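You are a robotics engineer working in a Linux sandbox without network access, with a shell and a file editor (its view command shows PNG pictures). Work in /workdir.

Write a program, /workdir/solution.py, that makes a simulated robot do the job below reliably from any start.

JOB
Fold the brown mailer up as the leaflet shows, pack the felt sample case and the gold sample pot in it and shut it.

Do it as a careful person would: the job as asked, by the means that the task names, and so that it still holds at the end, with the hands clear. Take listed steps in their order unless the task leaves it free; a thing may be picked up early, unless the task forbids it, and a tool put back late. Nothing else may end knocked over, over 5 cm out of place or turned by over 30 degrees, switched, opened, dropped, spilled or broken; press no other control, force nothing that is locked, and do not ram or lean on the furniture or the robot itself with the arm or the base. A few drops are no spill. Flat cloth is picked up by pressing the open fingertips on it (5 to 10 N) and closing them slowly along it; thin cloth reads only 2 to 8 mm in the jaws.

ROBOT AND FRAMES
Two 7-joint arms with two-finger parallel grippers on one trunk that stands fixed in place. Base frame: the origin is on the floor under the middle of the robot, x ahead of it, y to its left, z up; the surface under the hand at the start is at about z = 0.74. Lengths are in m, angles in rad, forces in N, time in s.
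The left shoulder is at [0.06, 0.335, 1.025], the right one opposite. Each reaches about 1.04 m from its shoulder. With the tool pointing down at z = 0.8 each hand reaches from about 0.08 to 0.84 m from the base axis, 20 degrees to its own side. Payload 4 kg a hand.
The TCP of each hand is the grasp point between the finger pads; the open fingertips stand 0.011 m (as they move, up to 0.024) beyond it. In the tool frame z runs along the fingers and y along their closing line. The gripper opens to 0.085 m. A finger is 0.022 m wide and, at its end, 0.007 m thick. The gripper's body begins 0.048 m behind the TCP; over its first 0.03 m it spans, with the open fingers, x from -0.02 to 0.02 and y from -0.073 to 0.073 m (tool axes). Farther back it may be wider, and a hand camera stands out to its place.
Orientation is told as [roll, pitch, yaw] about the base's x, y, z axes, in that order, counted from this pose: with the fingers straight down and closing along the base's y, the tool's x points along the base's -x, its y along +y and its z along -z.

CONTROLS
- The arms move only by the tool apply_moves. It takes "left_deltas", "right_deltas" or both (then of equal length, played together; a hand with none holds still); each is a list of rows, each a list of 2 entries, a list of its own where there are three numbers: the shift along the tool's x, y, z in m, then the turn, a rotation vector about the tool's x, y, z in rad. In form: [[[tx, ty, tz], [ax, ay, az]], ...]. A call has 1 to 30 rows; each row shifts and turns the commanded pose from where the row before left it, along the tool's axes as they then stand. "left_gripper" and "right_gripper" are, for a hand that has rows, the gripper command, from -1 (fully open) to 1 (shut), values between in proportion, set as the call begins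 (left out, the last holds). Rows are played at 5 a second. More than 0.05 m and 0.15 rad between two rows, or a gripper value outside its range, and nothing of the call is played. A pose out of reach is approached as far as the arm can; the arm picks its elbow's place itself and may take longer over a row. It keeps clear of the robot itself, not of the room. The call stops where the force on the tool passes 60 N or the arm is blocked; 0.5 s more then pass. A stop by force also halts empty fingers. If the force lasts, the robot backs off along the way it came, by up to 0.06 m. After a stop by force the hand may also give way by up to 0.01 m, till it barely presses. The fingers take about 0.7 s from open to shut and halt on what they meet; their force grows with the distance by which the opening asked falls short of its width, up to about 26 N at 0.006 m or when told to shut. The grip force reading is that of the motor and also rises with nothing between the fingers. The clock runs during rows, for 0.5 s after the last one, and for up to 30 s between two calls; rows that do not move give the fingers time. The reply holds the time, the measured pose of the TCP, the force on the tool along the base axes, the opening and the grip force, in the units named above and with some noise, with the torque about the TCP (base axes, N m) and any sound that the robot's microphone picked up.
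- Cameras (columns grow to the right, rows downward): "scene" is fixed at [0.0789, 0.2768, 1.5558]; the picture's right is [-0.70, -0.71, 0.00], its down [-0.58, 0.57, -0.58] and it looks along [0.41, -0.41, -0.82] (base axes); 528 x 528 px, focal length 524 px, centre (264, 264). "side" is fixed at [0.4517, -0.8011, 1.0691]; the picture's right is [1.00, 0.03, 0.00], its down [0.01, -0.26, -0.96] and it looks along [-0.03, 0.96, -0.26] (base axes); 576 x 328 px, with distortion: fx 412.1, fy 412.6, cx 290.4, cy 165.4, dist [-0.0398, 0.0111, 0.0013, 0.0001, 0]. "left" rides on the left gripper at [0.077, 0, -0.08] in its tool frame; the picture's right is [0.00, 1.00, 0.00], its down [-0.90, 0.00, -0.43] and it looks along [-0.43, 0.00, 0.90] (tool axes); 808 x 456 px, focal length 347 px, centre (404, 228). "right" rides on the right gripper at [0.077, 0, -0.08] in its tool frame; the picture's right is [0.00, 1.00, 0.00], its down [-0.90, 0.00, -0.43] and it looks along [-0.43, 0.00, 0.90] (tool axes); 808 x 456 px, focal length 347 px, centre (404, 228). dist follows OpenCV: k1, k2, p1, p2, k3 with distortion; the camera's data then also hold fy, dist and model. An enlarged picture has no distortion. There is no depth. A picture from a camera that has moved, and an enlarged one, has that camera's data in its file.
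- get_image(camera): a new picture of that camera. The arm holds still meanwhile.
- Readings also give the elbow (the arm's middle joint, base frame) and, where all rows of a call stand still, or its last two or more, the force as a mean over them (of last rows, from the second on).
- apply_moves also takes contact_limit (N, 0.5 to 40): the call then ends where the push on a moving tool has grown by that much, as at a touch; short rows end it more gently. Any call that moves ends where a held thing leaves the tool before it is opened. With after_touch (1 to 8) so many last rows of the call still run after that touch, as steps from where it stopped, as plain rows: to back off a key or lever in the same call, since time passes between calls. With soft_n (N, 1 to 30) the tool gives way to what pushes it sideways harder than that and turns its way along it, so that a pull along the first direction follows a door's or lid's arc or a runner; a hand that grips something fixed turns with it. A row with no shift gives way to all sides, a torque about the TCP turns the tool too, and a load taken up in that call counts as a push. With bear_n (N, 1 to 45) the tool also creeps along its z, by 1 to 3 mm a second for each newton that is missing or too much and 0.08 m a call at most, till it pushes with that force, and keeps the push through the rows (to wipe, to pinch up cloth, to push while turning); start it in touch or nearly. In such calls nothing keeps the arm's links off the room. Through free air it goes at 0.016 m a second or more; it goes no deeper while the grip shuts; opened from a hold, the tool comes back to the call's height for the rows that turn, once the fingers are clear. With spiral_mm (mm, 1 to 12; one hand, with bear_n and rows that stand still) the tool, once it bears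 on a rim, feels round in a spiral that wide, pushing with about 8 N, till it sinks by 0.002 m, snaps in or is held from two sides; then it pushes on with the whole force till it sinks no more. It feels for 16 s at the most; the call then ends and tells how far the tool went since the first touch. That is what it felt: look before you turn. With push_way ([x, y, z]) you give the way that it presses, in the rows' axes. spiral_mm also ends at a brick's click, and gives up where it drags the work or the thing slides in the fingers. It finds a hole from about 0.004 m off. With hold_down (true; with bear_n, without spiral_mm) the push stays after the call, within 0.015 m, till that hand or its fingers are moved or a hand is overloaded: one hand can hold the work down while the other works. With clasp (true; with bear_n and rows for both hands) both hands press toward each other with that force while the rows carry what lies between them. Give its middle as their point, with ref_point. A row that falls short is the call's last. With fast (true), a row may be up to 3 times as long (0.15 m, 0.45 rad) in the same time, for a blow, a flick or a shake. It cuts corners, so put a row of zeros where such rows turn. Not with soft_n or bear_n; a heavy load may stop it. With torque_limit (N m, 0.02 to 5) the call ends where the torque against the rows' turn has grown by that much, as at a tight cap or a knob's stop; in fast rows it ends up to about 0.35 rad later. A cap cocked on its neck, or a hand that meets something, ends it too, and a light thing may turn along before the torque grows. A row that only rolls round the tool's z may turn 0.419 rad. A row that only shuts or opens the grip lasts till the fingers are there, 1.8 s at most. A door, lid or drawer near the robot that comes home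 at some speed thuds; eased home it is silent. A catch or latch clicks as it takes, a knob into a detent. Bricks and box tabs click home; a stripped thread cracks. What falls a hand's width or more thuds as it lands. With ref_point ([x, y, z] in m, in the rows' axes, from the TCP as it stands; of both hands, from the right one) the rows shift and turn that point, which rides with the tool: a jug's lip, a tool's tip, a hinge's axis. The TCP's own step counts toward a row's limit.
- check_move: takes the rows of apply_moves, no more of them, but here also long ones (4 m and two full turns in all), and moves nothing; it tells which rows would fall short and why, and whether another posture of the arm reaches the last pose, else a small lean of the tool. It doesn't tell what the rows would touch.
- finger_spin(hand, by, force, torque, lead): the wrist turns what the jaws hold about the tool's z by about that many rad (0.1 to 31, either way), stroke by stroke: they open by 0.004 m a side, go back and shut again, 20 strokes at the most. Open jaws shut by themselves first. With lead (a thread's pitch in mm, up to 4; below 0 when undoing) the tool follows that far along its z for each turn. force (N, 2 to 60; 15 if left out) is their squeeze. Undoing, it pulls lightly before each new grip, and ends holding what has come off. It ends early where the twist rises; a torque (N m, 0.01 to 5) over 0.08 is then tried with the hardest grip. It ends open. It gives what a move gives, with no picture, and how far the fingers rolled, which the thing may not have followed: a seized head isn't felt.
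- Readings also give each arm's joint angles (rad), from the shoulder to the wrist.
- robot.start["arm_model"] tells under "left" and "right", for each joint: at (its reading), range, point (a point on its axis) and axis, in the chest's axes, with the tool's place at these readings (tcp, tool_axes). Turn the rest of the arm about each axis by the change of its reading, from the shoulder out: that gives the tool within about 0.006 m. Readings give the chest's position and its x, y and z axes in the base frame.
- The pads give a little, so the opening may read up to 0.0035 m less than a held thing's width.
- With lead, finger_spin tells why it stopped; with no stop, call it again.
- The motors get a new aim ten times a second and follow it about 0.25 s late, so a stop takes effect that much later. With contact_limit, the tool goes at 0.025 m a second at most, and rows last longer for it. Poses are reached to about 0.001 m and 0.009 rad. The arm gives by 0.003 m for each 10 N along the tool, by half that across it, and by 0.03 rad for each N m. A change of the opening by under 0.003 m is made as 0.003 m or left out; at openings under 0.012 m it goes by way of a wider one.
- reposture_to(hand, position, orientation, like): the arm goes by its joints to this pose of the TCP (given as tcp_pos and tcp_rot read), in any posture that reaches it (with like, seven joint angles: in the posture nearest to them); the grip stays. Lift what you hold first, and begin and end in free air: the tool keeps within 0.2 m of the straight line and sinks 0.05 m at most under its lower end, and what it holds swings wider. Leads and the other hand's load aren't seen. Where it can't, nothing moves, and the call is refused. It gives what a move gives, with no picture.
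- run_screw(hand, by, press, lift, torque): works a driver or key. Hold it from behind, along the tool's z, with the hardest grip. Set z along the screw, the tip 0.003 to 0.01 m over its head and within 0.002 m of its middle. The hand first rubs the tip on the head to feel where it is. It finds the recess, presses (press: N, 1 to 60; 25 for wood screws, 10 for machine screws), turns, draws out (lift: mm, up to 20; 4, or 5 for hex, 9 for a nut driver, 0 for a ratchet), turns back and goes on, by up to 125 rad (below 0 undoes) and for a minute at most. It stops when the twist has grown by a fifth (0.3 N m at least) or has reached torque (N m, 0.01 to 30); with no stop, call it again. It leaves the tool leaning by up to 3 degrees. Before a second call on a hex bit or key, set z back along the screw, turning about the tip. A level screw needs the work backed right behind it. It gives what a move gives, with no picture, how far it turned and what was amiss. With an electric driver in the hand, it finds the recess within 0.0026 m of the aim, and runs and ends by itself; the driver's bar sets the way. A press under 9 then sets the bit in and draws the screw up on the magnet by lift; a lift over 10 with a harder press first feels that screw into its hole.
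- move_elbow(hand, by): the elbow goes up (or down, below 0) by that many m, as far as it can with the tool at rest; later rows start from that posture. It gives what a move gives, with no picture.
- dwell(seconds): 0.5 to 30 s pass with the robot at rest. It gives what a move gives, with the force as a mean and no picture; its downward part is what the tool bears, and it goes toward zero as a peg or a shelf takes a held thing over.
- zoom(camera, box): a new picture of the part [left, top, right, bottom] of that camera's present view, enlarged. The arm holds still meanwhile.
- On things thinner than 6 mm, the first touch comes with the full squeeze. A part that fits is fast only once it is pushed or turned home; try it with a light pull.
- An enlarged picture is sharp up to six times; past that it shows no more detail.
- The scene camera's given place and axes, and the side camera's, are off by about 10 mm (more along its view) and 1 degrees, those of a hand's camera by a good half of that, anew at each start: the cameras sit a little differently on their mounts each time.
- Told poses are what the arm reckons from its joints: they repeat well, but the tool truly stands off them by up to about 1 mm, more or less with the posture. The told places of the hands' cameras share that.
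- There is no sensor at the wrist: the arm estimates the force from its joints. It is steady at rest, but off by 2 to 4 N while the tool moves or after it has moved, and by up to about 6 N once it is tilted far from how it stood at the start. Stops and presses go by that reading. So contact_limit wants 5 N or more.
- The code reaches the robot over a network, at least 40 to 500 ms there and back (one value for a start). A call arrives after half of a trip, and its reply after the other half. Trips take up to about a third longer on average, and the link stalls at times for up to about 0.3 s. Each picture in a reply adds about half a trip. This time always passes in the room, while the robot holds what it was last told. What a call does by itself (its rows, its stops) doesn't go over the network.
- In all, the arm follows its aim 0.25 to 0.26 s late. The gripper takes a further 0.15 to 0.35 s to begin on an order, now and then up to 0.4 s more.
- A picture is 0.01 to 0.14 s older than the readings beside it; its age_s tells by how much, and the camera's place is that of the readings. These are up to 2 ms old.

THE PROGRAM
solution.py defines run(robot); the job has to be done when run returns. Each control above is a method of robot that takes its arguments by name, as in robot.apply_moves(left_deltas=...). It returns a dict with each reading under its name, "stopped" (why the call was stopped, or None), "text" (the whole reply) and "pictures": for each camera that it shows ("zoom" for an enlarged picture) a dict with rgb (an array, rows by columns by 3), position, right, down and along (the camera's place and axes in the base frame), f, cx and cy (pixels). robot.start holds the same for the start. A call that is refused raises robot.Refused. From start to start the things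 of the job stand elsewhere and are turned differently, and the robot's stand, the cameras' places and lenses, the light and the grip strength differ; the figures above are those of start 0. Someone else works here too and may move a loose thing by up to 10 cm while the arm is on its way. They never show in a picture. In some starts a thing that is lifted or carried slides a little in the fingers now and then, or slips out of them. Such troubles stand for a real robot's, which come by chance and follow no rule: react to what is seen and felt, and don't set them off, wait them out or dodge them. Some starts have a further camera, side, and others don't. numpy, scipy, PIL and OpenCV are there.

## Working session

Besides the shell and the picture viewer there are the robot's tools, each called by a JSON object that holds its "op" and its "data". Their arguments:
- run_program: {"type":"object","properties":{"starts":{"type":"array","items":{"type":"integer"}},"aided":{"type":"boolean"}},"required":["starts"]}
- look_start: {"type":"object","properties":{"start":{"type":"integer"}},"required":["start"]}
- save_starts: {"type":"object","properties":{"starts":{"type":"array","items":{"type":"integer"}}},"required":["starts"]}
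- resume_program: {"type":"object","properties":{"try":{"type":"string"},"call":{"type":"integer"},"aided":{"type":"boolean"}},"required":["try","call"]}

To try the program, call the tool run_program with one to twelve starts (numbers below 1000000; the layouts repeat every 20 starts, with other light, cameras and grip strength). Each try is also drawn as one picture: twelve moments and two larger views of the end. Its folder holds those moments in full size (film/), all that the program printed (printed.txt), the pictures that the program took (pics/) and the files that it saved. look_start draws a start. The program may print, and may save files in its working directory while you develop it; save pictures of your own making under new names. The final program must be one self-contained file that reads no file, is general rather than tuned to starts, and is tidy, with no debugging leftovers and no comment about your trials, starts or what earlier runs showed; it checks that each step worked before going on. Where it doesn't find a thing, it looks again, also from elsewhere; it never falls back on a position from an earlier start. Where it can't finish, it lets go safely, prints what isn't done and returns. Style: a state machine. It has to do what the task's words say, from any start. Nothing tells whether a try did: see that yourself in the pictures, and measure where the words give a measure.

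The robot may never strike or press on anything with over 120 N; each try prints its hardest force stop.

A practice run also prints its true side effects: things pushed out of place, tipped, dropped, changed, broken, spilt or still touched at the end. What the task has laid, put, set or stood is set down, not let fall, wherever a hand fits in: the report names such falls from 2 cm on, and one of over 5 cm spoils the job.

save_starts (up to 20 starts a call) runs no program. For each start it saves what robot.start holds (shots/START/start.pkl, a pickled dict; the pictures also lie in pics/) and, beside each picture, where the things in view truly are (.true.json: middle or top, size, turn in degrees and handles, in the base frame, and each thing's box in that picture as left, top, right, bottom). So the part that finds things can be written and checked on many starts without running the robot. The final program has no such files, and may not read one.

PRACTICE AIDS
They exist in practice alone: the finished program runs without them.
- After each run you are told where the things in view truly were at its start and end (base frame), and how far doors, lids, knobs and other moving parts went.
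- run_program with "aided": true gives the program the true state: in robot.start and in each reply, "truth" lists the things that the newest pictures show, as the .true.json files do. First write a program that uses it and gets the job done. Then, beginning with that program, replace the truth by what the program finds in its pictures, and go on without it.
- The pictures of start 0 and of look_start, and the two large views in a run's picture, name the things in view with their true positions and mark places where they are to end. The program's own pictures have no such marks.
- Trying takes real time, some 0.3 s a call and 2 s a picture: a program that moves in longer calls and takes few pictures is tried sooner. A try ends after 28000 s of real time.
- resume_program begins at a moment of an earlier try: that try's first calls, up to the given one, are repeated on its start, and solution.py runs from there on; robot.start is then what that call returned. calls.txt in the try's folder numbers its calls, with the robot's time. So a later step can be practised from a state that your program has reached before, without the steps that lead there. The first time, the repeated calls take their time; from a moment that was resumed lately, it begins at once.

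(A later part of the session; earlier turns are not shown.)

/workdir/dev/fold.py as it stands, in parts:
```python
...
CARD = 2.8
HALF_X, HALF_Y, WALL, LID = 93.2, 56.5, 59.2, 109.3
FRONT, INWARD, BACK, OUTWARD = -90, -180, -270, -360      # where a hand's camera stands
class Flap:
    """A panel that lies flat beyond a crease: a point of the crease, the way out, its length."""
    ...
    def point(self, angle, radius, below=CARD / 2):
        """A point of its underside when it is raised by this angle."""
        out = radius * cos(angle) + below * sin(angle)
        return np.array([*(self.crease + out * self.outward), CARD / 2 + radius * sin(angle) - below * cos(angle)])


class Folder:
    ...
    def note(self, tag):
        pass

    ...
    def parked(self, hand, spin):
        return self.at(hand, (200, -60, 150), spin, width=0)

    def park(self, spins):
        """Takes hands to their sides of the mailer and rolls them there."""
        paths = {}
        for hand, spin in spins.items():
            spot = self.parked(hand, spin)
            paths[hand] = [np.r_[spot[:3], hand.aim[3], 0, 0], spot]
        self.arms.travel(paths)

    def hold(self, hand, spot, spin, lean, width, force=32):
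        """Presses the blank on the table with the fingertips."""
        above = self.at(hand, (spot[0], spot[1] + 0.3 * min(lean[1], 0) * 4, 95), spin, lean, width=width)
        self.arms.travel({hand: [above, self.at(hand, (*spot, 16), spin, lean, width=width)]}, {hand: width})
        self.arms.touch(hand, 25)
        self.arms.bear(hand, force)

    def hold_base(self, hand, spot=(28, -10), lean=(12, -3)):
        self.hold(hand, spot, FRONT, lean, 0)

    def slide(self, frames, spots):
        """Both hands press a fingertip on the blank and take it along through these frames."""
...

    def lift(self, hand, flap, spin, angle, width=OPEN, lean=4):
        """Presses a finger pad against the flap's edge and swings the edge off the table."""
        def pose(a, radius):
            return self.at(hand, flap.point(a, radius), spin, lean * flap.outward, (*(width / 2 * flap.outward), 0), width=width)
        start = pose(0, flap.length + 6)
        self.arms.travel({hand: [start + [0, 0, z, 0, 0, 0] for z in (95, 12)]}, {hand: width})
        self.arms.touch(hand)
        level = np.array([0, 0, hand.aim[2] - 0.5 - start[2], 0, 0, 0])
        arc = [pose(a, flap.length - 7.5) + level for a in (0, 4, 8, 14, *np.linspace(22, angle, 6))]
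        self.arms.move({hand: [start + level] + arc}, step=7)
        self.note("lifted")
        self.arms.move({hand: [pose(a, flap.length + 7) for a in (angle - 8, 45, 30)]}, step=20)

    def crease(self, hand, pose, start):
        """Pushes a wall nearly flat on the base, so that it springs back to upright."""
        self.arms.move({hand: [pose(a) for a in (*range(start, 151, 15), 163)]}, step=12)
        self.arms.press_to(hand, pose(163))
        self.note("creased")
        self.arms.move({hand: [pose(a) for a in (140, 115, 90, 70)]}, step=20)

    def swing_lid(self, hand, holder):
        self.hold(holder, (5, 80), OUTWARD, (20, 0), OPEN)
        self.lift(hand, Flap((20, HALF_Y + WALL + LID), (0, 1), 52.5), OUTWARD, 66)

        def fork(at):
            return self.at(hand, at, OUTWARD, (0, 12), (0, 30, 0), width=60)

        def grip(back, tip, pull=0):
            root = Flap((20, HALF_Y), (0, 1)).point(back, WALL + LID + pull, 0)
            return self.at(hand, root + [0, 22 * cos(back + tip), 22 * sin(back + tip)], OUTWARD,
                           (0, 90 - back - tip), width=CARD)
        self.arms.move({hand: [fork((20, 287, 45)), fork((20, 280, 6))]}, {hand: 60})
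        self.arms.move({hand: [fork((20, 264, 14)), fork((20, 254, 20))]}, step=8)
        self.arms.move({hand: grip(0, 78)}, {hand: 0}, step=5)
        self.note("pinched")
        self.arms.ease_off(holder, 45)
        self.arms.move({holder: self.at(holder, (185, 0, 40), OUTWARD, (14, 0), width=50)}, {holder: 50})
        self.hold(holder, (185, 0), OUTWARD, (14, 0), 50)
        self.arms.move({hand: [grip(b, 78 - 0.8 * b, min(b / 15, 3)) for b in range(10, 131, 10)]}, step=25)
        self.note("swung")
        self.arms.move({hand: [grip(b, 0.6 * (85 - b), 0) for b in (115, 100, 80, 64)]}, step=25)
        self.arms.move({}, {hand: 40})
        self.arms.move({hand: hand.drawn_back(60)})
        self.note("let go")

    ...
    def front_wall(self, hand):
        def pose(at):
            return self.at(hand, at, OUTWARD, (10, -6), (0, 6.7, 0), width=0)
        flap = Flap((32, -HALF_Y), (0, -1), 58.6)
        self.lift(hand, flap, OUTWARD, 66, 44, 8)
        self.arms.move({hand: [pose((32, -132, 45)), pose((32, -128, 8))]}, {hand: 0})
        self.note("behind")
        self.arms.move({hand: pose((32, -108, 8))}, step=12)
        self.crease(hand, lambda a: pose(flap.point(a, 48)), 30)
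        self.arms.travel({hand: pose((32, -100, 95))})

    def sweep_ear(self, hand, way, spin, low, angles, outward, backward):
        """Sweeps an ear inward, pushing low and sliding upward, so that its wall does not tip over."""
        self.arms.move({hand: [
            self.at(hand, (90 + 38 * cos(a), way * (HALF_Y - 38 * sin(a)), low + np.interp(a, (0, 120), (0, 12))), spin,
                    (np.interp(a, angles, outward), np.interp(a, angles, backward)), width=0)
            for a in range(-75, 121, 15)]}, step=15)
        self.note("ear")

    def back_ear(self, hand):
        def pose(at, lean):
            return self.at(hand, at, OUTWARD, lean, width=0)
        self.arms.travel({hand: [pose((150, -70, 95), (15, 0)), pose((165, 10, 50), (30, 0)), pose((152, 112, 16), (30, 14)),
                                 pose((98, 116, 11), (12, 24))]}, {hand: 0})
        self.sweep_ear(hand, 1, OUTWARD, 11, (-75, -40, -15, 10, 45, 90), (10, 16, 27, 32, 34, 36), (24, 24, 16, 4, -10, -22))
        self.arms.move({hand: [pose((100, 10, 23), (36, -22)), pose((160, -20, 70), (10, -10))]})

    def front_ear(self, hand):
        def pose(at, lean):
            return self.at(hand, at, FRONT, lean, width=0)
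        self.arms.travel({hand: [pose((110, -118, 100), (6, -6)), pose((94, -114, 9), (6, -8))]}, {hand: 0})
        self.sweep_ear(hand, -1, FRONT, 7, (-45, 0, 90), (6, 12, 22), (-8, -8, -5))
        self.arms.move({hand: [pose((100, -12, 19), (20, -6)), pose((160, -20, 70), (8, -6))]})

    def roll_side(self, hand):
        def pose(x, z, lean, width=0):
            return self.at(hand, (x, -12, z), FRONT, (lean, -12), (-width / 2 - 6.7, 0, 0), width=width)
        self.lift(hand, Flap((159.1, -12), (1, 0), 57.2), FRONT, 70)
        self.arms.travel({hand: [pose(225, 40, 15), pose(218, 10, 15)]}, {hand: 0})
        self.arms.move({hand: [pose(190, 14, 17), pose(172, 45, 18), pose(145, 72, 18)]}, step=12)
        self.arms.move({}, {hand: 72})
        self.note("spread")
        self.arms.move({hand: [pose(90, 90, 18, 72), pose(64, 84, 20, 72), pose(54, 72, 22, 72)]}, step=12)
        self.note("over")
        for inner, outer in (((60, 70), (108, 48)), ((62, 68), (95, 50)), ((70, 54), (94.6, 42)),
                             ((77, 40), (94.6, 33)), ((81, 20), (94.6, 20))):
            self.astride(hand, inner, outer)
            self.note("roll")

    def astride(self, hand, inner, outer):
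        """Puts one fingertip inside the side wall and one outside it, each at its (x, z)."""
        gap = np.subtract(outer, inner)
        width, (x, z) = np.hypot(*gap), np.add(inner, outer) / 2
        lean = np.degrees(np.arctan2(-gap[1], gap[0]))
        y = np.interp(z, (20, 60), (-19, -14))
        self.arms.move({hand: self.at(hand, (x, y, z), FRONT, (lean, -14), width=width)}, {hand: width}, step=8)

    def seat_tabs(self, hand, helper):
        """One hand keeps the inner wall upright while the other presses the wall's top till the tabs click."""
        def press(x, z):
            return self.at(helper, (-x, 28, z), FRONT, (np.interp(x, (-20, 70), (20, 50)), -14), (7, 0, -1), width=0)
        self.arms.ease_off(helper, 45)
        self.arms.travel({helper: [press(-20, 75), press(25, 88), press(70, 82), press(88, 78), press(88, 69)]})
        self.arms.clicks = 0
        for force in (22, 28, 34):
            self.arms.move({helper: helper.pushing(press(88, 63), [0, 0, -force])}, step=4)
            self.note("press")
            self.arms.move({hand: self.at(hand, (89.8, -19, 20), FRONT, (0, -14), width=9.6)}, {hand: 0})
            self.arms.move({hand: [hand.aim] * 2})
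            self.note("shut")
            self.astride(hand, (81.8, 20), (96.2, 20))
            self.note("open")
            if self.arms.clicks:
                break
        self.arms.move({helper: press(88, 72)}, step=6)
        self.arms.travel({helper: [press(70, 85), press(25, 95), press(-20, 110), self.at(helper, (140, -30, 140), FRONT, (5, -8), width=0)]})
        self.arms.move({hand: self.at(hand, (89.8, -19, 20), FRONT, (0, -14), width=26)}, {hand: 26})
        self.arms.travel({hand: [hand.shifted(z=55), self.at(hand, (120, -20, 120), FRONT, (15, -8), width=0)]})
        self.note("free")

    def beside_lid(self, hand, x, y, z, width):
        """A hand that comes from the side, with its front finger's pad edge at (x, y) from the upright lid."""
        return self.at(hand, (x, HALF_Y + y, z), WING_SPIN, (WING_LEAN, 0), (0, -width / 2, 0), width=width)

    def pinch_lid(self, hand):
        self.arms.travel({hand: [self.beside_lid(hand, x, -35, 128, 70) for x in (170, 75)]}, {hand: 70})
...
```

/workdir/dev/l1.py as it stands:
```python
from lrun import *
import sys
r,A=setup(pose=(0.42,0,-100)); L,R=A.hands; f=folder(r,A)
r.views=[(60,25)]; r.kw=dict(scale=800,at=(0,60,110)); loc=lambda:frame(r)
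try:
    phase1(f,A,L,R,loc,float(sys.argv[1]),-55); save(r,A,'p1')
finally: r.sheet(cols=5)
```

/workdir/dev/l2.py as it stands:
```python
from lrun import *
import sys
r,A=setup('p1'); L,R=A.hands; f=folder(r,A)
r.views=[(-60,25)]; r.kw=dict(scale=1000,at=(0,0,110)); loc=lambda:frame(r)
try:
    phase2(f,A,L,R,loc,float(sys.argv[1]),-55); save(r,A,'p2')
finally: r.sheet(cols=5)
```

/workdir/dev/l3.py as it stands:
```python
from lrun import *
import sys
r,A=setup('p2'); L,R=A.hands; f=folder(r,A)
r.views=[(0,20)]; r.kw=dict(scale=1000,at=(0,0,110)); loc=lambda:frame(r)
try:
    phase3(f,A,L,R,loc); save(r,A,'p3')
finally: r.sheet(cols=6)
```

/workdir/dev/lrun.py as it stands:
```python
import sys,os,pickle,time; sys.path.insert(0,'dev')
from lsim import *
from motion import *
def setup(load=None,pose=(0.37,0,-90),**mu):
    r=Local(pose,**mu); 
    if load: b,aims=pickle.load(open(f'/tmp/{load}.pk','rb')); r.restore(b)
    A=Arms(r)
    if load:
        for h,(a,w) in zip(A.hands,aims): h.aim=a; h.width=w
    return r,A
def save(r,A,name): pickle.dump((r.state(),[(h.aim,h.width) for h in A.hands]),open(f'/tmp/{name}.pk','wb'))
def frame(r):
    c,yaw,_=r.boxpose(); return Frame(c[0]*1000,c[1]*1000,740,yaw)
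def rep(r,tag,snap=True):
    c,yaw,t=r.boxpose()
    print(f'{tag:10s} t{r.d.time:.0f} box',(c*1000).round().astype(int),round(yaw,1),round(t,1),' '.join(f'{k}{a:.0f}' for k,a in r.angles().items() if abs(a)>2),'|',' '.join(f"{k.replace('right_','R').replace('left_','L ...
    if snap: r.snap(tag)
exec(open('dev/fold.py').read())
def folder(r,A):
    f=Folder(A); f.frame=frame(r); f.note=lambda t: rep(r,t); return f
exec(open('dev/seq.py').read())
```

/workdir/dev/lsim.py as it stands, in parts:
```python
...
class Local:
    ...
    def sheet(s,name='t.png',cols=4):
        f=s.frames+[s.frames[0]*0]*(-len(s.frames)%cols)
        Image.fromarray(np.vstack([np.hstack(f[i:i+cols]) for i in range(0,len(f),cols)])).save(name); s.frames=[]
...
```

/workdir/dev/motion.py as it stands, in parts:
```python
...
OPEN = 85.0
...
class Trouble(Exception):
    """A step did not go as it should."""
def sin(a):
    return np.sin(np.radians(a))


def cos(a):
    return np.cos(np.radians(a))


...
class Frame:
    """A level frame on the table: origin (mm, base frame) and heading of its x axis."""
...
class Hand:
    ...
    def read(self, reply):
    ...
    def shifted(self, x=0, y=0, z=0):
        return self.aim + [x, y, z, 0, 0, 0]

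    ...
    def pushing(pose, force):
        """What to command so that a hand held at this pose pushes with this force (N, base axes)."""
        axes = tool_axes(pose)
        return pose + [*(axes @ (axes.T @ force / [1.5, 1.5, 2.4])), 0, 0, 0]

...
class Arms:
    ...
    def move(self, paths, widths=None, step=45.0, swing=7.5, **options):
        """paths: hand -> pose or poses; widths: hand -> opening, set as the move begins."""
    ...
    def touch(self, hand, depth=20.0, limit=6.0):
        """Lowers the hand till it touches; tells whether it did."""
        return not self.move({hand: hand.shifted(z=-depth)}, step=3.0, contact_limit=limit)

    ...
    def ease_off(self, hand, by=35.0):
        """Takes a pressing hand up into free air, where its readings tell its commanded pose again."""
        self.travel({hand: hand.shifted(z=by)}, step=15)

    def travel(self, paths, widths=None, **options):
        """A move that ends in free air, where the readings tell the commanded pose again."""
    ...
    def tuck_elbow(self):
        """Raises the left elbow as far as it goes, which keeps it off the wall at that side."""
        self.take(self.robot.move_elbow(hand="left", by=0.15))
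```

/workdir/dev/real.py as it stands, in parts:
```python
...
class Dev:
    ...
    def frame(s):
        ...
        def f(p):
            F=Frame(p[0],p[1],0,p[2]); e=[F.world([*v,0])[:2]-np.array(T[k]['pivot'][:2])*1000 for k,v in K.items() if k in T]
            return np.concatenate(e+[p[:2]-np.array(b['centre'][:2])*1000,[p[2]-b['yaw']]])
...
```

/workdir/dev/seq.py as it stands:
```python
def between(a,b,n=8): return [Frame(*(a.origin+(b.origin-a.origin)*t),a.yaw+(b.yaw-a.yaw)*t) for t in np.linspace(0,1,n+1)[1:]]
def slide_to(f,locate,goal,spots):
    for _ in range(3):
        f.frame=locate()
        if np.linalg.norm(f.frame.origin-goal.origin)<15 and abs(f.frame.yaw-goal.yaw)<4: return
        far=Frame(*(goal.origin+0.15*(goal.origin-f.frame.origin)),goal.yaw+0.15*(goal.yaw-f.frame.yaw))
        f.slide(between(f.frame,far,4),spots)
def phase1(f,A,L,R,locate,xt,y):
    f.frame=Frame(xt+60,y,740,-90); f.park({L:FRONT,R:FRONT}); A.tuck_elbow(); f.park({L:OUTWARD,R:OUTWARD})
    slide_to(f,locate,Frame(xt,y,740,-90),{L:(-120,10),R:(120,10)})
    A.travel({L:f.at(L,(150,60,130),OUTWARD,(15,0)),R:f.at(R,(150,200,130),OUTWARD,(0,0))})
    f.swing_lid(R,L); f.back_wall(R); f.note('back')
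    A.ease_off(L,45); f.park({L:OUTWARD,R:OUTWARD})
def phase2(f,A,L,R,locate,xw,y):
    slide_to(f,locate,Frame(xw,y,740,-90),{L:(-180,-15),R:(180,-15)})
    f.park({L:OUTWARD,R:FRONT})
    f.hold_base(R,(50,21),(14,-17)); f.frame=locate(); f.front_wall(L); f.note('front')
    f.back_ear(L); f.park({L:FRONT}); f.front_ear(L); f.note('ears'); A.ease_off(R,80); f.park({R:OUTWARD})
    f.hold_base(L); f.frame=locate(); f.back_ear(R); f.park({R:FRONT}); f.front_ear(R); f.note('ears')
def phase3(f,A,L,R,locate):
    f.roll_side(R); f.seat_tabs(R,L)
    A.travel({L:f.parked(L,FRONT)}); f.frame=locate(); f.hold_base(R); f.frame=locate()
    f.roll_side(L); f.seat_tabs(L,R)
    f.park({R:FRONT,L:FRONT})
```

```bash
cd /workdir; python3 - <<'E'
s=open('dev/fold.py').read()
a=s.index("    def lift(self"); b=s.index("    def crease(self")
s=s[:a]+'''    def lift(self, hand, flap, spin, width, lean):
        """Presses a finger pad against the flap's edge and swings the edge off the table."""
        def pose(a, radius):
            return self.at(hand, flap.point(a, radius), spin, lean * flap.outward, (*(width / 2 * flap.outward), 0), width=width)
        for push in (10, 13, 16):
            start = pose(0, flap.length + 7)
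            self.arms.travel({hand: [start + [0, 0, z, 0, 0, 0] for z in (75, 12)]}, {hand: width})
            touched = self.arms.touch(hand, 16)
            level = np.array([0, 0, hand.aim[2] - 0.5 - start[2] if touched else -1.5, 0, 0, 0])
            arc = [pose(a, flap.length - push) + level for a in (0, 4, 8, 14, *np.linspace(22, 68, 6))]
            self.arms.move({hand: [start + level] + arc}, step=7)
            self.note("lifted")
            if np.linalg.norm((hand.pose - hand.aim)[:3]) > 3.2:
                return
        raise Trouble("a flap does not come off the table")

'''+s[b:]
a=s.index("    def swing_lid(self"); b=s.index("        self.note(\"pinched\")")
s=s[:a]+'''    def loosen_front(self, hand):
        flap = Flap((28, -HALF_Y), (0, -1), 58.6)
        self.lift(hand, flap, OUTWARD, OPEN, 4)
        self.arms.move({hand: [self.at(hand, at, OUTWARD, (0, -4), (0, -OPEN / 2, 0))
                               for at in (flap.point(66, 66), (28, -105, 70), (28, -105, 95))]}, step=20)

    def swing_lid(self, hand, holder):
        tuck = Flap((20, HALF_Y + WALL + LID), (0, 1), 52.5)
        self.lift(hand, tuck, OUTWARD, OPEN, 4)

        def grip(back, tip, pull=0):
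            root = Flap((20, HALF_Y), (0, 1)).point(back, WALL + LID + pull, 0)
            return self.at(hand, root + [0, 22 * cos(back + tip), 22 * sin(back + tip)], OUTWARD,
                           (0, 90 - back - tip), width=CARD)
        self.arms.move({hand: [self.at(hand, tuck.point(a, r), OUTWARD, (0, 8), (0, OPEN / 2, 0))
                               for a, r in ((78, 48), (82, 34))]}, step=8)
        self.arms.move({hand: grip(0, 78)}, {hand: 0}, step=9)
'''+s[b:]
s=s.replace('''        self.lift(hand, flap, OUTWARD, 66, 44, 8)
        self.arms.move({hand: [pose((32, -132, 45)), pose((32, -128, 8))]}, {hand: 0})''','''        self.arms.travel({hand: [pose((60, -132, 95)), pose((32, -128, 8))]}, {hand: 0})''')
a=s.index("    def front_ear(self"); b=s.index("    def seat_tabs(self")
s=s[:a]+'''    def front_ear(self, hand):
        def pose(at, lean):
            return self.at(hand, at, BACK, lean, width=0)
        self.arms.travel({hand: [pose((160, -60, 95), (8, -10)), pose((110, -118, 95), (6, -6)), pose((94, -114, 9), (6, -8))]}, {hand: 0})
        self.sweep_ear(hand, -1, BACK, 7, (-45, 0, 90), (6, 12, 22), (-8, -10, -16))
        self.arms.move({hand: [pose((100, -12, 19), (20, -16)), pose((160, -20, 70), (8, -12))]})

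    def roll_side(self, hand):
        inner = Flap((159.1, -12), (1, 0), 57.2)

        def pad(x, z, lean, width):
            return self.at(hand, (x, -12, z), BACK, lean, (width / 2, 0, 0), width=width)

        def grip(angle):
            root = Flap((HALF_X, -12), (1, 0)).point(angle, 67, 0)
            return self.at(hand, root + [0, 0, 27], BACK, (0, -20), width=CARD)
        self.lift(hand, inner, BACK, 44, 8)
        self.arms.move({hand: [pad(168, 47, (6, -8), 44), pad(166, 36, (0, -20), 44)]}, step=8)
        self.arms.move({hand: grip(0)}, {hand: 0}, step=8)
        self.note("pinched")
        self.arms.move({hand: [grip(a) for a in range(15, 91, 15)]}, step=15)
        self.note("raised")
        self.arms.move({hand: pad(99, 88, (6, -20), 14)}, {hand: 14}, step=8)
        self.arms.move({hand: pad(99, 73, (10, -20), 66)}, {hand: 66}, step=8)
        self.note("spread")
        for x, z in PUSH:
            self.arms.move({hand: pad(x, z, (10, -20), 66)}, step=4)
            self.note("over")
        for inner, outer in ROLLS:
            self.astride(hand, inner, outer)
            self.note("roll")

    def astride(self, hand, inner, outer):
        """Puts one fingertip inside the side wall and one outside it, each at its (x, z)."""
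        gap = np.subtract(outer, inner)
        width, (x, z) = np.hypot(*gap), np.add(inner, outer) / 2
        lean = np.degrees(np.arctan2(-gap[1], gap[0]))
        self.arms.move({hand: self.at(hand, (x, -12, z), BACK, (lean, -20), width=width)}, {hand: width}, step=8)

'''+s[b:]
s+='''PUSH = ((90, 69), (82, 66), (76, 63))
ROLLS = (((45, 70), (100, 60)), ((55, 55), (97, 48)), ((66, 38), (95, 36)), ((76, 24), (95, 24)), ((82, 20), (94.6, 20)))
'''
open('dev/fold.py','w').write(s)
s=open('dev/seq.py').read()
s=s.replace("""f.park({L:FRONT,R:FRONT}); A.tuck_elbow(); f.park({L:OUTWARD,R:OUTWARD})""","""f.park({L:OUTWARD,R:OUTWARD})""")
s=s.replace("""    A.travel({L:f.at(L,(150,60,130),OUTWARD,(15,0)),R:f.at(R,(150,200,130),OUTWARD,(0,0))})
    f.swing_lid(R,L)""","""    A.travel({L:f.at(L,(150,60,130),OUTWARD,(15,0)),R:f.at(R,(150,-60,130),OUTWARD,(0,0))})
    f.hold(L,(5,80),OUTWARD,(20,0),OPEN); f.frame=locate(); f.loosen_front(R)
    A.travel({R:[f.at(R,(90,-60,110),OUTWARD,(0,0)),f.at(R,(90,220,110),OUTWARD,(0,0))]})
    f.swing_lid(R,L)""")
s=s.replace("f.park({L:FRONT}); f.front_ear(L)","f.front_ear(L)").replace("f.park({R:FRONT}); f.front_ear(R)","f.front_ear(R)")
s=s.replace("""    for _ in range(3):
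        f.frame=locate()
        if np.linalg.norm(f.frame.origin-goal.origin)<15 and abs(f.frame.yaw-goal.yaw)<4: return
        far=Frame(*(goal.origin+0.15*(goal.origin-f.frame.origin)),goal.yaw+0.15*(goal.yaw-f.frame.yaw))
        f.slide(between(f.frame,far,4),spots)""","""    f.frame=locate()
    for _ in range(4):
        if np.linalg.norm(f.frame.origin-goal.origin)<15 and abs(f.frame.yaw-goal.yaw)<4: return
        far=Frame(*(goal.origin+GAIN*(goal.origin-f.frame.origin)),goal.yaw+2*GAIN*(goal.yaw-f.frame.yaw))
        f.slide(between(f.frame,far,4),spots); f.frame=locate()""")
s=s.replace("f.hold_base(L); f.frame=locate(); f.back_ear(R)","f.hold_base(L); f.frame=locate(); f.back_ear(R)")
s+="GAIN=0.05\n"
open('dev/seq.py','w').write(s)
E
sed -i 's/f.frame=Frame(xt+60,y,740,-90); f.park/f.frame=Frame(xt+60,y,740,-90); f.park/' dev/seq.py
grep -n "hold_base\|def park" dev/fold.py dev/seq.py
```

```text
dev/fold.py:36:    def parked(self, hand, spin):
dev/fold.py:39:    def park(self, spins):
dev/fold.py:54:    def hold_base(self, hand, spot=(28, -10), lean=(12, -3)):
dev/seq.py:21:    f.hold_base(R,(50,21),(14,-17)); f.frame=locate(); f.front_wall(L); f.note('front')
dev/seq.py:23:    f.hold_base(L); f.frame=locate(); f.back_ear(R); f.front_ear(R); f.note('ears')
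dev/seq.py:26:    A.travel({L:f.parked(L,FRONT)}); f.frame=locate(); f.hold_base(R); f.frame=locate()
```

```bash
cd /workdir; python3 - <<'E'
s=open('dev/fold.py').read()
a=s.index("    def parked(self"); b=s.index("    def hold(self")
s=s[:a]+'''    def park(self, spins):
        """Takes hands to their sides of the mailer and rolls them there."""
        paths = {}
        for hand, spin in spins.items():
            spot, near = (self.at(hand, at, spin, width=0) for at in ((200, -60, 150), (115, -75, 160)))
            facing_front = abs(hand.aim[3] - self.at(hand, (0, 0, 0), FRONT)[3]) < 45
            if spin == FRONT:
                paths[hand] = [np.r_[near[:3], hand.aim[3], 0, 0], near]
            elif facing_front:
                paths[hand] = [np.r_[near[:3], hand.aim[3], 0, 0], near, spot]
            else:
                paths[hand] = [np.r_[spot[:3], hand.aim[3], 0, 0], spot]
        self.arms.travel(paths)

'''+s[b:]
a=s.index("    def seat_tabs(self"); b=s.index("    def beside_lid(")
s=s[:a]+'''    def seat_tabs(self, hand, helper):
        """One hand keeps the inner wall upright while the other presses the wall's top till the tabs click."""
        def press(x, z):
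            return self.at(helper, (-x, 28, z), FRONT, (np.interp(x, (-20, 70), (20, 50)), -14), (7, 0, -1), width=0)

        def squeeze():
            self.arms.move({hand: self.at(hand, (89.8, -12, 20), BACK, (0, -20), width=9.6)}, {hand: 0})
            self.arms.move({hand: [hand.aim] * 2})
            self.note("shut")
            self.astride(hand, (81.8, 20), (96.2, 20))
            self.note("open")
        squeeze()
        self.arms.ease_off(helper, 45)
        if not self.arms.clicks:
            self.arms.travel({helper: [press(-20, 75), press(25, 88), press(70, 82), press(88, 78), press(88, 69)]})
            for force in (22, 28, 34, 34):
                self.arms.move({helper: helper.pushing(press(88, 63), [0, 0, -force])}, step=4)
                self.note("press")
                squeeze()
                if self.arms.clicks:
                    break
            self.arms.move({helper: press(88, 72)}, step=6)
            self.arms.travel({helper: [press(70, 85), press(25, 95), press(-20, 110)]})
        self.arms.move({hand: self.at(hand, (89.8, -12, 20), BACK, (0, -20), width=26)}, {hand: 26})
        self.arms.travel({hand: [hand.shifted(z=55), self.at(hand, (140, -30, 120), BACK, (5, -15), width=0)]})
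        self.note("free")

'''+s[b:]
s=s.replace('''        self.lift(hand, inner, BACK, 44, 8)
''','''        self.arms.clicks = 0
        self.lift(hand, inner, BACK, 44, 8)
''')
open('dev/fold.py','w').write(s)
s=open('dev/seq.py').read()
a=s.index("def phase2"); b=s.index("GAIN=")
s=s[:a]+'''def phase2(f,A,L,R,locate,xw,y):
    slide_to(f,locate,Frame(xw,y,740,-90),{L:(-180,-15),R:(180,-15)})
    f.park({R:OUTWARD}); f.park({L:FRONT})
    f.hold_base(L,(45,10),(14,-15)); f.frame=locate(); f.front_wall(R); f.note('front')
    A.ease_off(L); f.hold_base(L); f.frame=locate()
    f.back_ear(R); f.front_ear(R); f.note('ears')
def phase3(f,A,L,R,locate):
    f.frame=locate(); f.roll_side(R); f.seat_tabs(R,L)
def phase4(f,A,L,R,locate):
    f.park({R:BACK}); f.park({L:OUTWARD}); f.park({R:FRONT}); f.frame=locate(); f.hold_base(R); f.frame=locate()
    f.back_ear(L); f.front_ear(L); f.note('ears')
    f.frame=locate(); f.roll_side(L); f.seat_tabs(L,R)
'''+s[b:]
open('dev/seq.py','w').write(s)
E
cat > dev/l4.py <<'E'
from lrun import *
r,A=setup('p3'); L,R=A.hands; f=folder(r,A)
r.views=[(0,20)]; r.kw=dict(scale=1000,at=(0,0,110)); loc=lambda:frame(r)
try:
    phase4(f,A,L,R,loc); save(r,A,'p4')
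finally: r.sheet(cols=6)
E
(python3 dev/l1.py 345 | cut -c1-220; python3 dev/l2.py 455 | cut -c1-220;  python3 dev/l3.py | cut -c1-220 | head -24) 2>&1 | sed 's/ box / /'
```

```text
Traceback (most recent call last):
  File "/workdir/dev/l1.py", line 6, in <module>
    phase1(f,A,L,R,loc,float(sys.argv[1]),-55); save(r,A,'p1')
    ~~~~~~^^^^^^^^^^^^^^^^^^^^^^^^^^^^^^^^^^^^
  File "<string>", line 16, in phase1
  File "<string>", line 115, in swing_lid
  File "/workdir/dev/motion.py", line 177, in move
    raise Trouble(stop)
motion.Trouble: force passed its limit
slid       t14 [354 -45 741] -92.4 0.0  | Lpad0:lout=12 Lpad1:lout=13 Rpad0:rout=14 Rpad1:rout=10 
lifted     t29 [355 -46 741] -92.1 0.0 front61 | Rpad0:rout=2 Rpad1:rout=2 Lpad0:lout=3 Lpad1:lout=4 Lpad1:base=8 Lpad0:lid=8 Rpad0:table=5 Rpad0:front=15 
lifted     t39 [353 -45 741] -92.4 0.0 front27 tuck61 | Lpad1:base=8 Rpad0:front=8 Lpad0:lid=8 Rpad1:table=18 Rpad1:tuck=14 
slid       t80 [453 -55 741] -90.7 0.0 back83 tuck15 rbe-45 lbe-45 | Lpad0:lin=10 Lpad1:lin=10 Rpad0:rin=9 Rpad1:rin=9 
behind     t94 [453 -55 741] -90.6 0.0 back83 tuck15 rbe-45 lbe-45 | Rpad0:rin=2 Rpad1:rin=3 Lpad0:lin=1 Lpad1:lin=1 Lpad0:base=32 
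creased    t99 [453 -56 741] -90.6 0.0 back83 tuck15 rbe-45 lbe-45 | Lpad0:base=32 
front      t102 [453 -56 741] -90.6 0.0 back83 tuck15 rbe-45 lbe-45 | Lpad0:base=32 
ear        t116 [452 -56 741] -91.3 0.0 back85 tuck15 rbe134 lbe-45 | Lpad0:base=33 Rback0:rbe=9 Rpad0:rbe=2 Rpad1:rbe=2 
ear        t125 [452 -56 741] -91.3 0.0 back86 tuck15 rbe71 lbe-44 | Lpad0:base=32 Rpad1:rbe=1 Rpad0:rbe=1 
ears       t126 [453 -56 741] -91.3 0.0 back86 tuck15 rbe71 lbe-44 | Lpad0:base=32 
Traceback (most recent call last):
  File "/workdir/dev/l3.py", line 6, in <module>
    phase3(f,A,L,R,loc); save(r,A,'p3')
    ~~~~~~^^^^^^^^^^^^^
  File "<string>", line 25, in phase3
  File "<string>", line 181, in roll_side
  File "/workdir/dev/motion.py", line 177, in move
    raise Trouble(stop)
motion.Trouble: force passed its limit
lifted     t133 [453 -55 741] -91.2 0.0 back85 tuck15 rbe70 rin62 lbe-44 | Lpad0:base=33 Rpad0:table=6 Rpad0:rin=9 
```

```bash
cd /workdir; cat > dev/l5.py <<'E'
from lrun import *
r,A=setup('p2'); L,R=A.hands; f=folder(r,A)
r.views=[(0,5)]; r.kw=dict(scale=2500,at=(150,0,50)); loc=lambda:frame(r)
def note(t):
    rep(r,t)
    if t=='lifted': r.every=0.3
f.note=note
try: phase3(f,A,L,R,loc)
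except Trouble: rep(r,'T')
r.sheet(cols=4)
E
python3 dev/l5.py
```

```text
lifted     t133 box [453 -55 741] -91.2 0.0 back85 tuck15 rbe70 rin62 lbe-44 | Lpad0:base=33 Rpad0:table=6 Rpad0:rin=9 
T          t135 box [453 -55 741] -91.2 0.0 back85 tuck15 rbe70 rin33 lbe-44 | Lpad0:base=32 Rpad0:rin=72 
```

View /workdir/t.png

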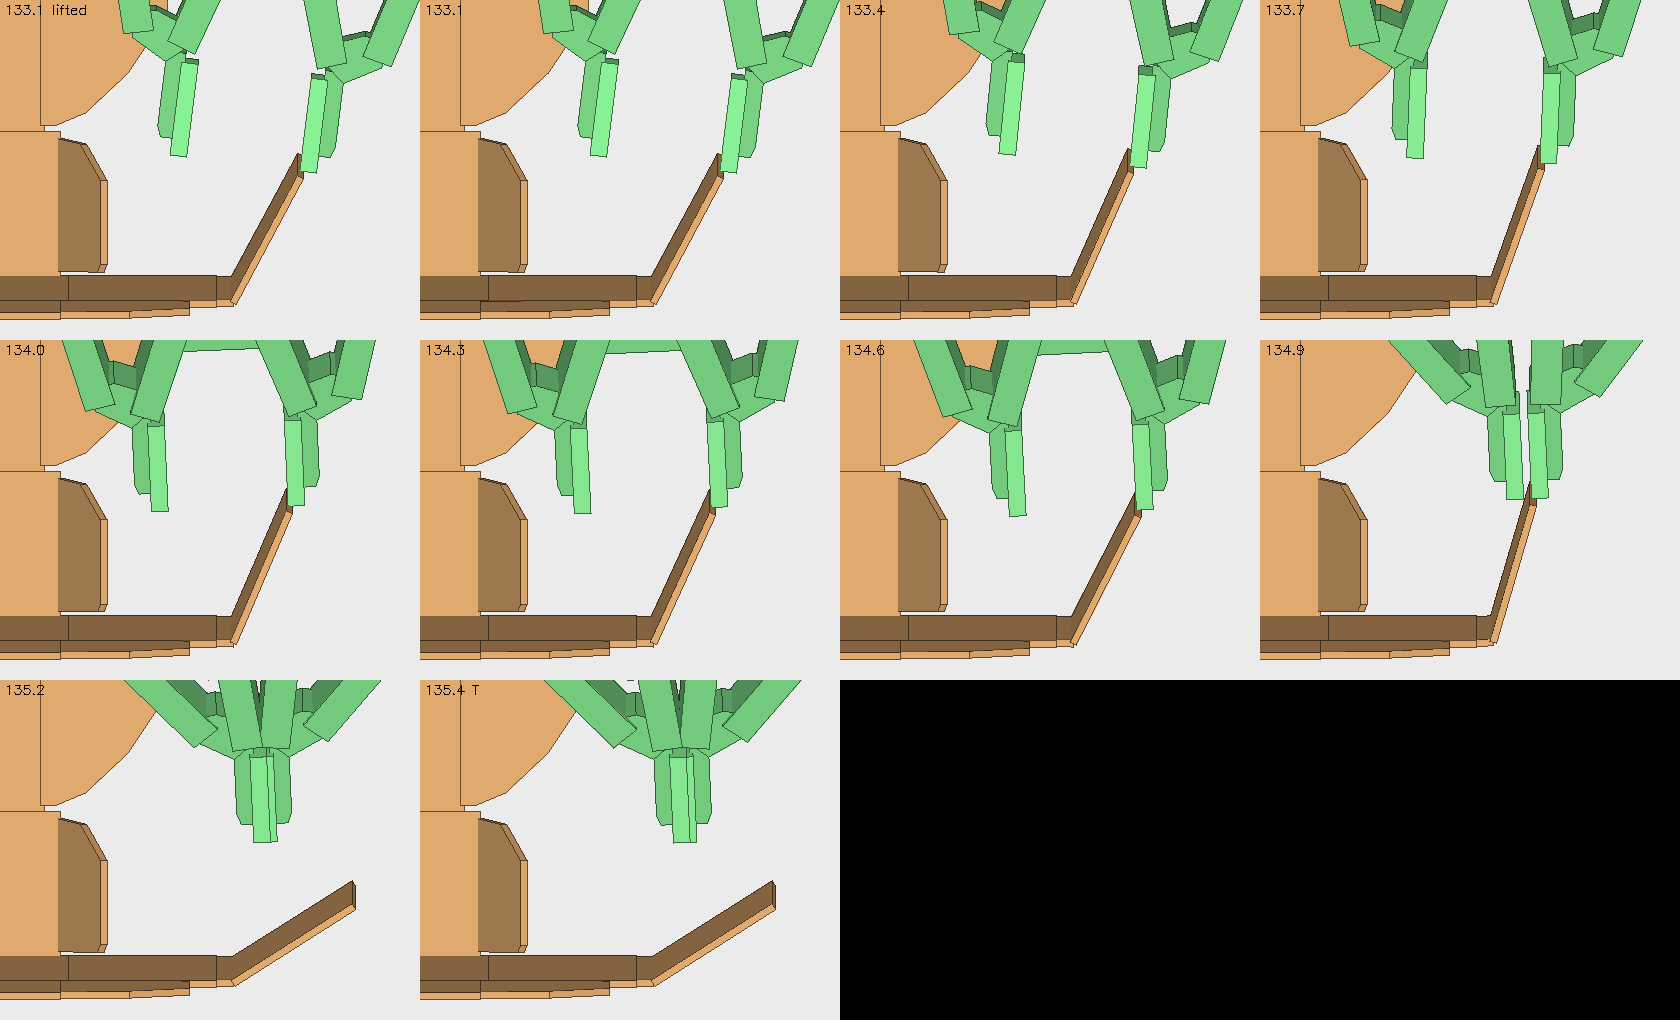

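```bash
cd /workdir; python3 - <<'E'
s=open('dev/fold.py').read()
s=s.replace('''            if np.linalg.norm((hand.pose - hand.aim)[:3]) > 3.2:
                return
''','''            lifted = np.linalg.norm((hand.pose - hand.aim)[:3]) > 3.2
            self.arms.move({hand: [pose(a, flap.length + 8) for a in (60, 45)]}, step=20)
            if lifted:
                return
''')
a=s.index("        flap = Flap((28, -HALF_Y)"); b=s.index("    def swing_lid")
s=s[:a]+'''        self.lift(hand, Flap((28, -HALF_Y), (0, -1), 58.6), OUTWARD, OPEN, 4)
        self.arms.move({hand: hand.shifted(z=45)})

    def fork(self, hand, flap, spin, grip):
        """Brings one finger under a flap that stands ajar, sets the flap upright and pinches it."""
        def pose(out, z):
            return self.at(hand, (*(flap.crease + out * flap.outward), z), spin, 12 * flap.outward, (*(30 * flap.outward), 0), width=60)
        self.arms.move({hand: [pose(flap.length + 9, 45), pose(flap.length + 4, 6)]}, {hand: 60})
        self.arms.move({hand: [pose(flap.length - 13, 14), pose(flap.length - 24, 20)]}, step=8)
        self.arms.move({hand: grip}, {hand: 0}, step=5)
        self.note("pinched")

'''+s[b:]
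a=s.index("        self.arms.move({hand: [self.at(hand, tuck.point"); b=s.index("        self.arms.ease_off(holder, 45)")
s=s[:a]+"        self.fork(hand, tuck, OUTWARD, grip(0, 78))\n"+s[b:]
a=s.index("        self.lift(hand, inner, BACK, 44, 8)"); b=s.index("        self.arms.move({hand: [grip(a) for a in range(15")
s=s[:a]+"        self.lift(hand, inner, BACK, OPEN, 4)\n        self.fork(hand, inner, BACK, grip(0))\n"+s[b:]
s=s.replace("return self.at(hand, root + [0, 0, 27], BACK, (0, -20), width=CARD)","return self.at(hand, root + [0, 0, 27], BACK, (0, np.interp(angle, (0, 45), (-8, -20))), width=CARD)")
open('dev/fold.py','w').write(s)
E
(python3 dev/l1.py 345 | cut -c1-220; python3 dev/l2.py 455 | cut -c1-220;  python3 dev/l3.py | cut -c1-220 | head -24) 2>&1 | sed 's/ box / /'
```

```text
slid       t14 [354 -45 741] -92.4 0.0  | Lpad0:lout=12 Lpad1:lout=13 Rpad0:rout=14 Rpad1:rout=10 
lifted     t29 [355 -46 741] -92.1 0.0 front61 | Rpad0:rout=2 Rpad1:rout=2 Lpad0:lout=3 Lpad1:lout=4 Lpad1:base=8 Lpad0:lid=8 Rpad0:table=5 Rpad0:front=15 
lifted     t39 [353 -45 741] -92.4 0.0 front27 tuck61 | Lpad1:base=9 Rpad0:front=8 Lpad0:lid=8 Rpad1:table=18 Rpad1:tuck=15 
pinched    t44 [353 -45 741] -92.4 0.0 front27 tuck78 | Lpad1:base=8 Lpad0:lid=8 Rpad1:tuck=15 Rpad0:tuck=8 
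swung      t58 [352 -45 742] -93.0 0.0 front27 back128 lid2 tuck-26 | Lpad1:base=7 Lpad0:lid=6 Rpad0:tuck=105 Rpad1:tuck=109 Lpad0:lin=9 Lpad1:lin=10 
let go     t63 [354 -46 741] -92.4 0.0 front27 back62 tuck14 | Rpad0:tuck=116 Rpad1:tuck=120 Lpad0:lin=10 Lpad1:lin=11 
behind     t67 [354 -46 741] -92.4 0.0 front27 back62 tuck14 | Lpad0:lin=8 Lpad1:lin=8 
creased    t73 [352 -46 741] -92.9 0.0 front27 back161 tuck14 rbe-90 lbe-90 | Lpad0:lin=8 Lpad1:lin=8 Rblock:lid=6 Rpad0:back=18 Rpad1:back=18 
back       t77 [352 -46 741] -92.9 0.0 front27 back85 tuck15 rbe-45 lbe-45 | Rpad0:back=12 Rpad1:back=12 Lpad0:lin=8 Lpad1:lin=8 
slid       t90 [453 -55 741] -90.7 0.0 front27 back83 tuck15 rbe-45 lbe-45 | Lpad0:lin=10 Lpad1:lin=9 Rpad0:rin=9 Rpad1:rin=9 
behind     t104 [453 -55 741] -90.6 0.0 front27 back83 tuck15 rbe-45 lbe-45 | Rpad0:rin=3 Rpad1:rin=3 Lpad0:lin=1 Lpad1:lin=1 Lpad0:base=32 
creased    t112 [455 -55 741] -90.0 0.0 front162 back85 tuck15 rfe-90 rbe-45 lfe-90 lbe-45 | Lpad0:base=44 Rback1:front=3 Rpad1:front=39 Lknuckle0:front=29 Rpad0:front=5 Lpad0:front=14 Lpad1:front=12 
front      t115 [454 -55 741] -90.0 0.0 front140 back84 tuck15 rfe-51 rbe-45 lfe-51 lbe-45 | Lpad0:base=31 Lpad0:front=8 Lpad1:front=2 Rpad0:front=1 Rpad1:front=29 Lknuckle0:front=3 
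ear        t129 [460 -53 741] -90.1 0.0 front86 back84 tuck14 rfe-45 rbe126 rwing6 lfe-45 lbe-45 | Lpad0:base=35 Lknuckle0:front=3 Rback0:rbe=16 Rcoup0:rwing=0 Lbody:tuck=0 Lblock:lid=1 Rpad0:rbe=11 Rpad1:rbe=4 Rcoup
ear        t138 [460 -53 741] -90.0 0.0 front83 back84 tuck15 rfe139 rbe65 rwing6 lfe-45 lbe-45 | Lpad0:base=33 Rpad1:rbe=1 Rback0:rfe=0 Rpad0:rfe=1 Rpad1:rfe=2 Rback1:rfe=2 Rfoll1:rfe=5 Rknuckle1:rfe=3 
ears       t139 [460 -53 741] -90.0 0.0 front83 back84 tuck15 rfe78 rbe65 rwing6 lfe-45 lbe-45 | Lpad0:base=32 Rfoll1:rfe=2 Rback1:rfe=1 
Traceback (most recent call last):
  File "/workdir/dev/l3.py", line 6, in <module>
    phase3(f,A,L,R,loc); save(r,A,'p3')
    ~~~~~~^^^^^^^^^^^^^
  File "<string>", line 25, in phase3
  File "<string>", line 196, in roll_side
  File "<string>", line 204, in astride
  File "/workdir/dev/motion.py", line 177, in move
    raise Trouble(stop)
motion.Trouble: force passed its limit
lifted     t146 [460 -51 741] -89.9 0.0 front84 back84 tuck15 rfe77 rbe65 rwing6 rin62 lfe-45 lbe-45 | Lpad0:base=33 Rpad0:table=5 Rpad0:rin=10 
pinched    t151 [460 -52 741] -90.0 0.0 front84 back84 tuck15 rfe77 rbe65 rwing5 rout3 rtop9 rin78 lfe-45 lbe-44 | Lpad0:base=32 Rpad0:rin=13 Rpad1:rin=27 
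raised     t153 [459 -53 741] -90.8 0.0 front83 back83 tuck15 rfe89 rbe89 rwing5 rout89 rtop-5 rin7 lfe-45 lbe-43 | Lpad0:base=34 Rpad0:rin=24 Rpad1:rin=29 
spread     t155 [459 -52 741] -90.4 0.0 front83 back83 tuck15 rfe85 rbe85 rwing5 rout66 rtop10 rin81 lfe-45 lbe-43 | Lpad0:base=35 Rpad0:rin=19 Rpad1:rin=19 
over       t157 [459 -52 741] -90.1 0.0 front83 back83 tuck15 rfe85 rbe85 rwing5 rout68 rtop10 rin93 lfe-45 lbe-43 | Lpad0:base=37 Rpad0:rin=7 Lcoup1:Rback1=5 
over       t158 [460 -51 741] -89.8 0.0 front83 back83 tuck15 rfe85 rbe85 rwing5 rout66 rtop9 rin104 lfe-45 lbe-43 | Lpad0:base=35 Rpad0:rin=6 Lcoup1:Rback1=14 Lpad1:base=4 
over       t159 [460 -50 741] -89.4 0.0 front83 back83 tuck15 rfe85 rbe85 rwing5 rout66 rtop9 rin109 lfe-45 lbe-43 | Lpad0:base=35 Rpad0:rin=5 Lcoup1:Rback1=21 Lpad1:base=6 
roll       t160 [460 -50 741] -89.2 0.0 front85 back85 tuck15 rfe83 rbe83 rwing5 rout48 rtop9 rin113 lfe-45 lbe-43 | Lpad0:base=38 Lpad1:base=5 Rpad0:rin=12 Lcoup1:Rback1=14 
roll       t161 [460 -49 741] -89.2 0.0 front87 back87 tuck15 rfe84 rbe84 rwing5 rout48 rtop9 rin113 lfe-45 lbe-43 | Lpad0:base=35 Rpad0:rin=31 
roll       t162 [460 -49 741] -89.2 0.1 front87 back87 tuck15 rfe84 rbe84 rwing5 rout46 rtop10 rin113 lfe-45 lbe-43 | Lpad0:base=32 Rpad0:rin=55 
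```

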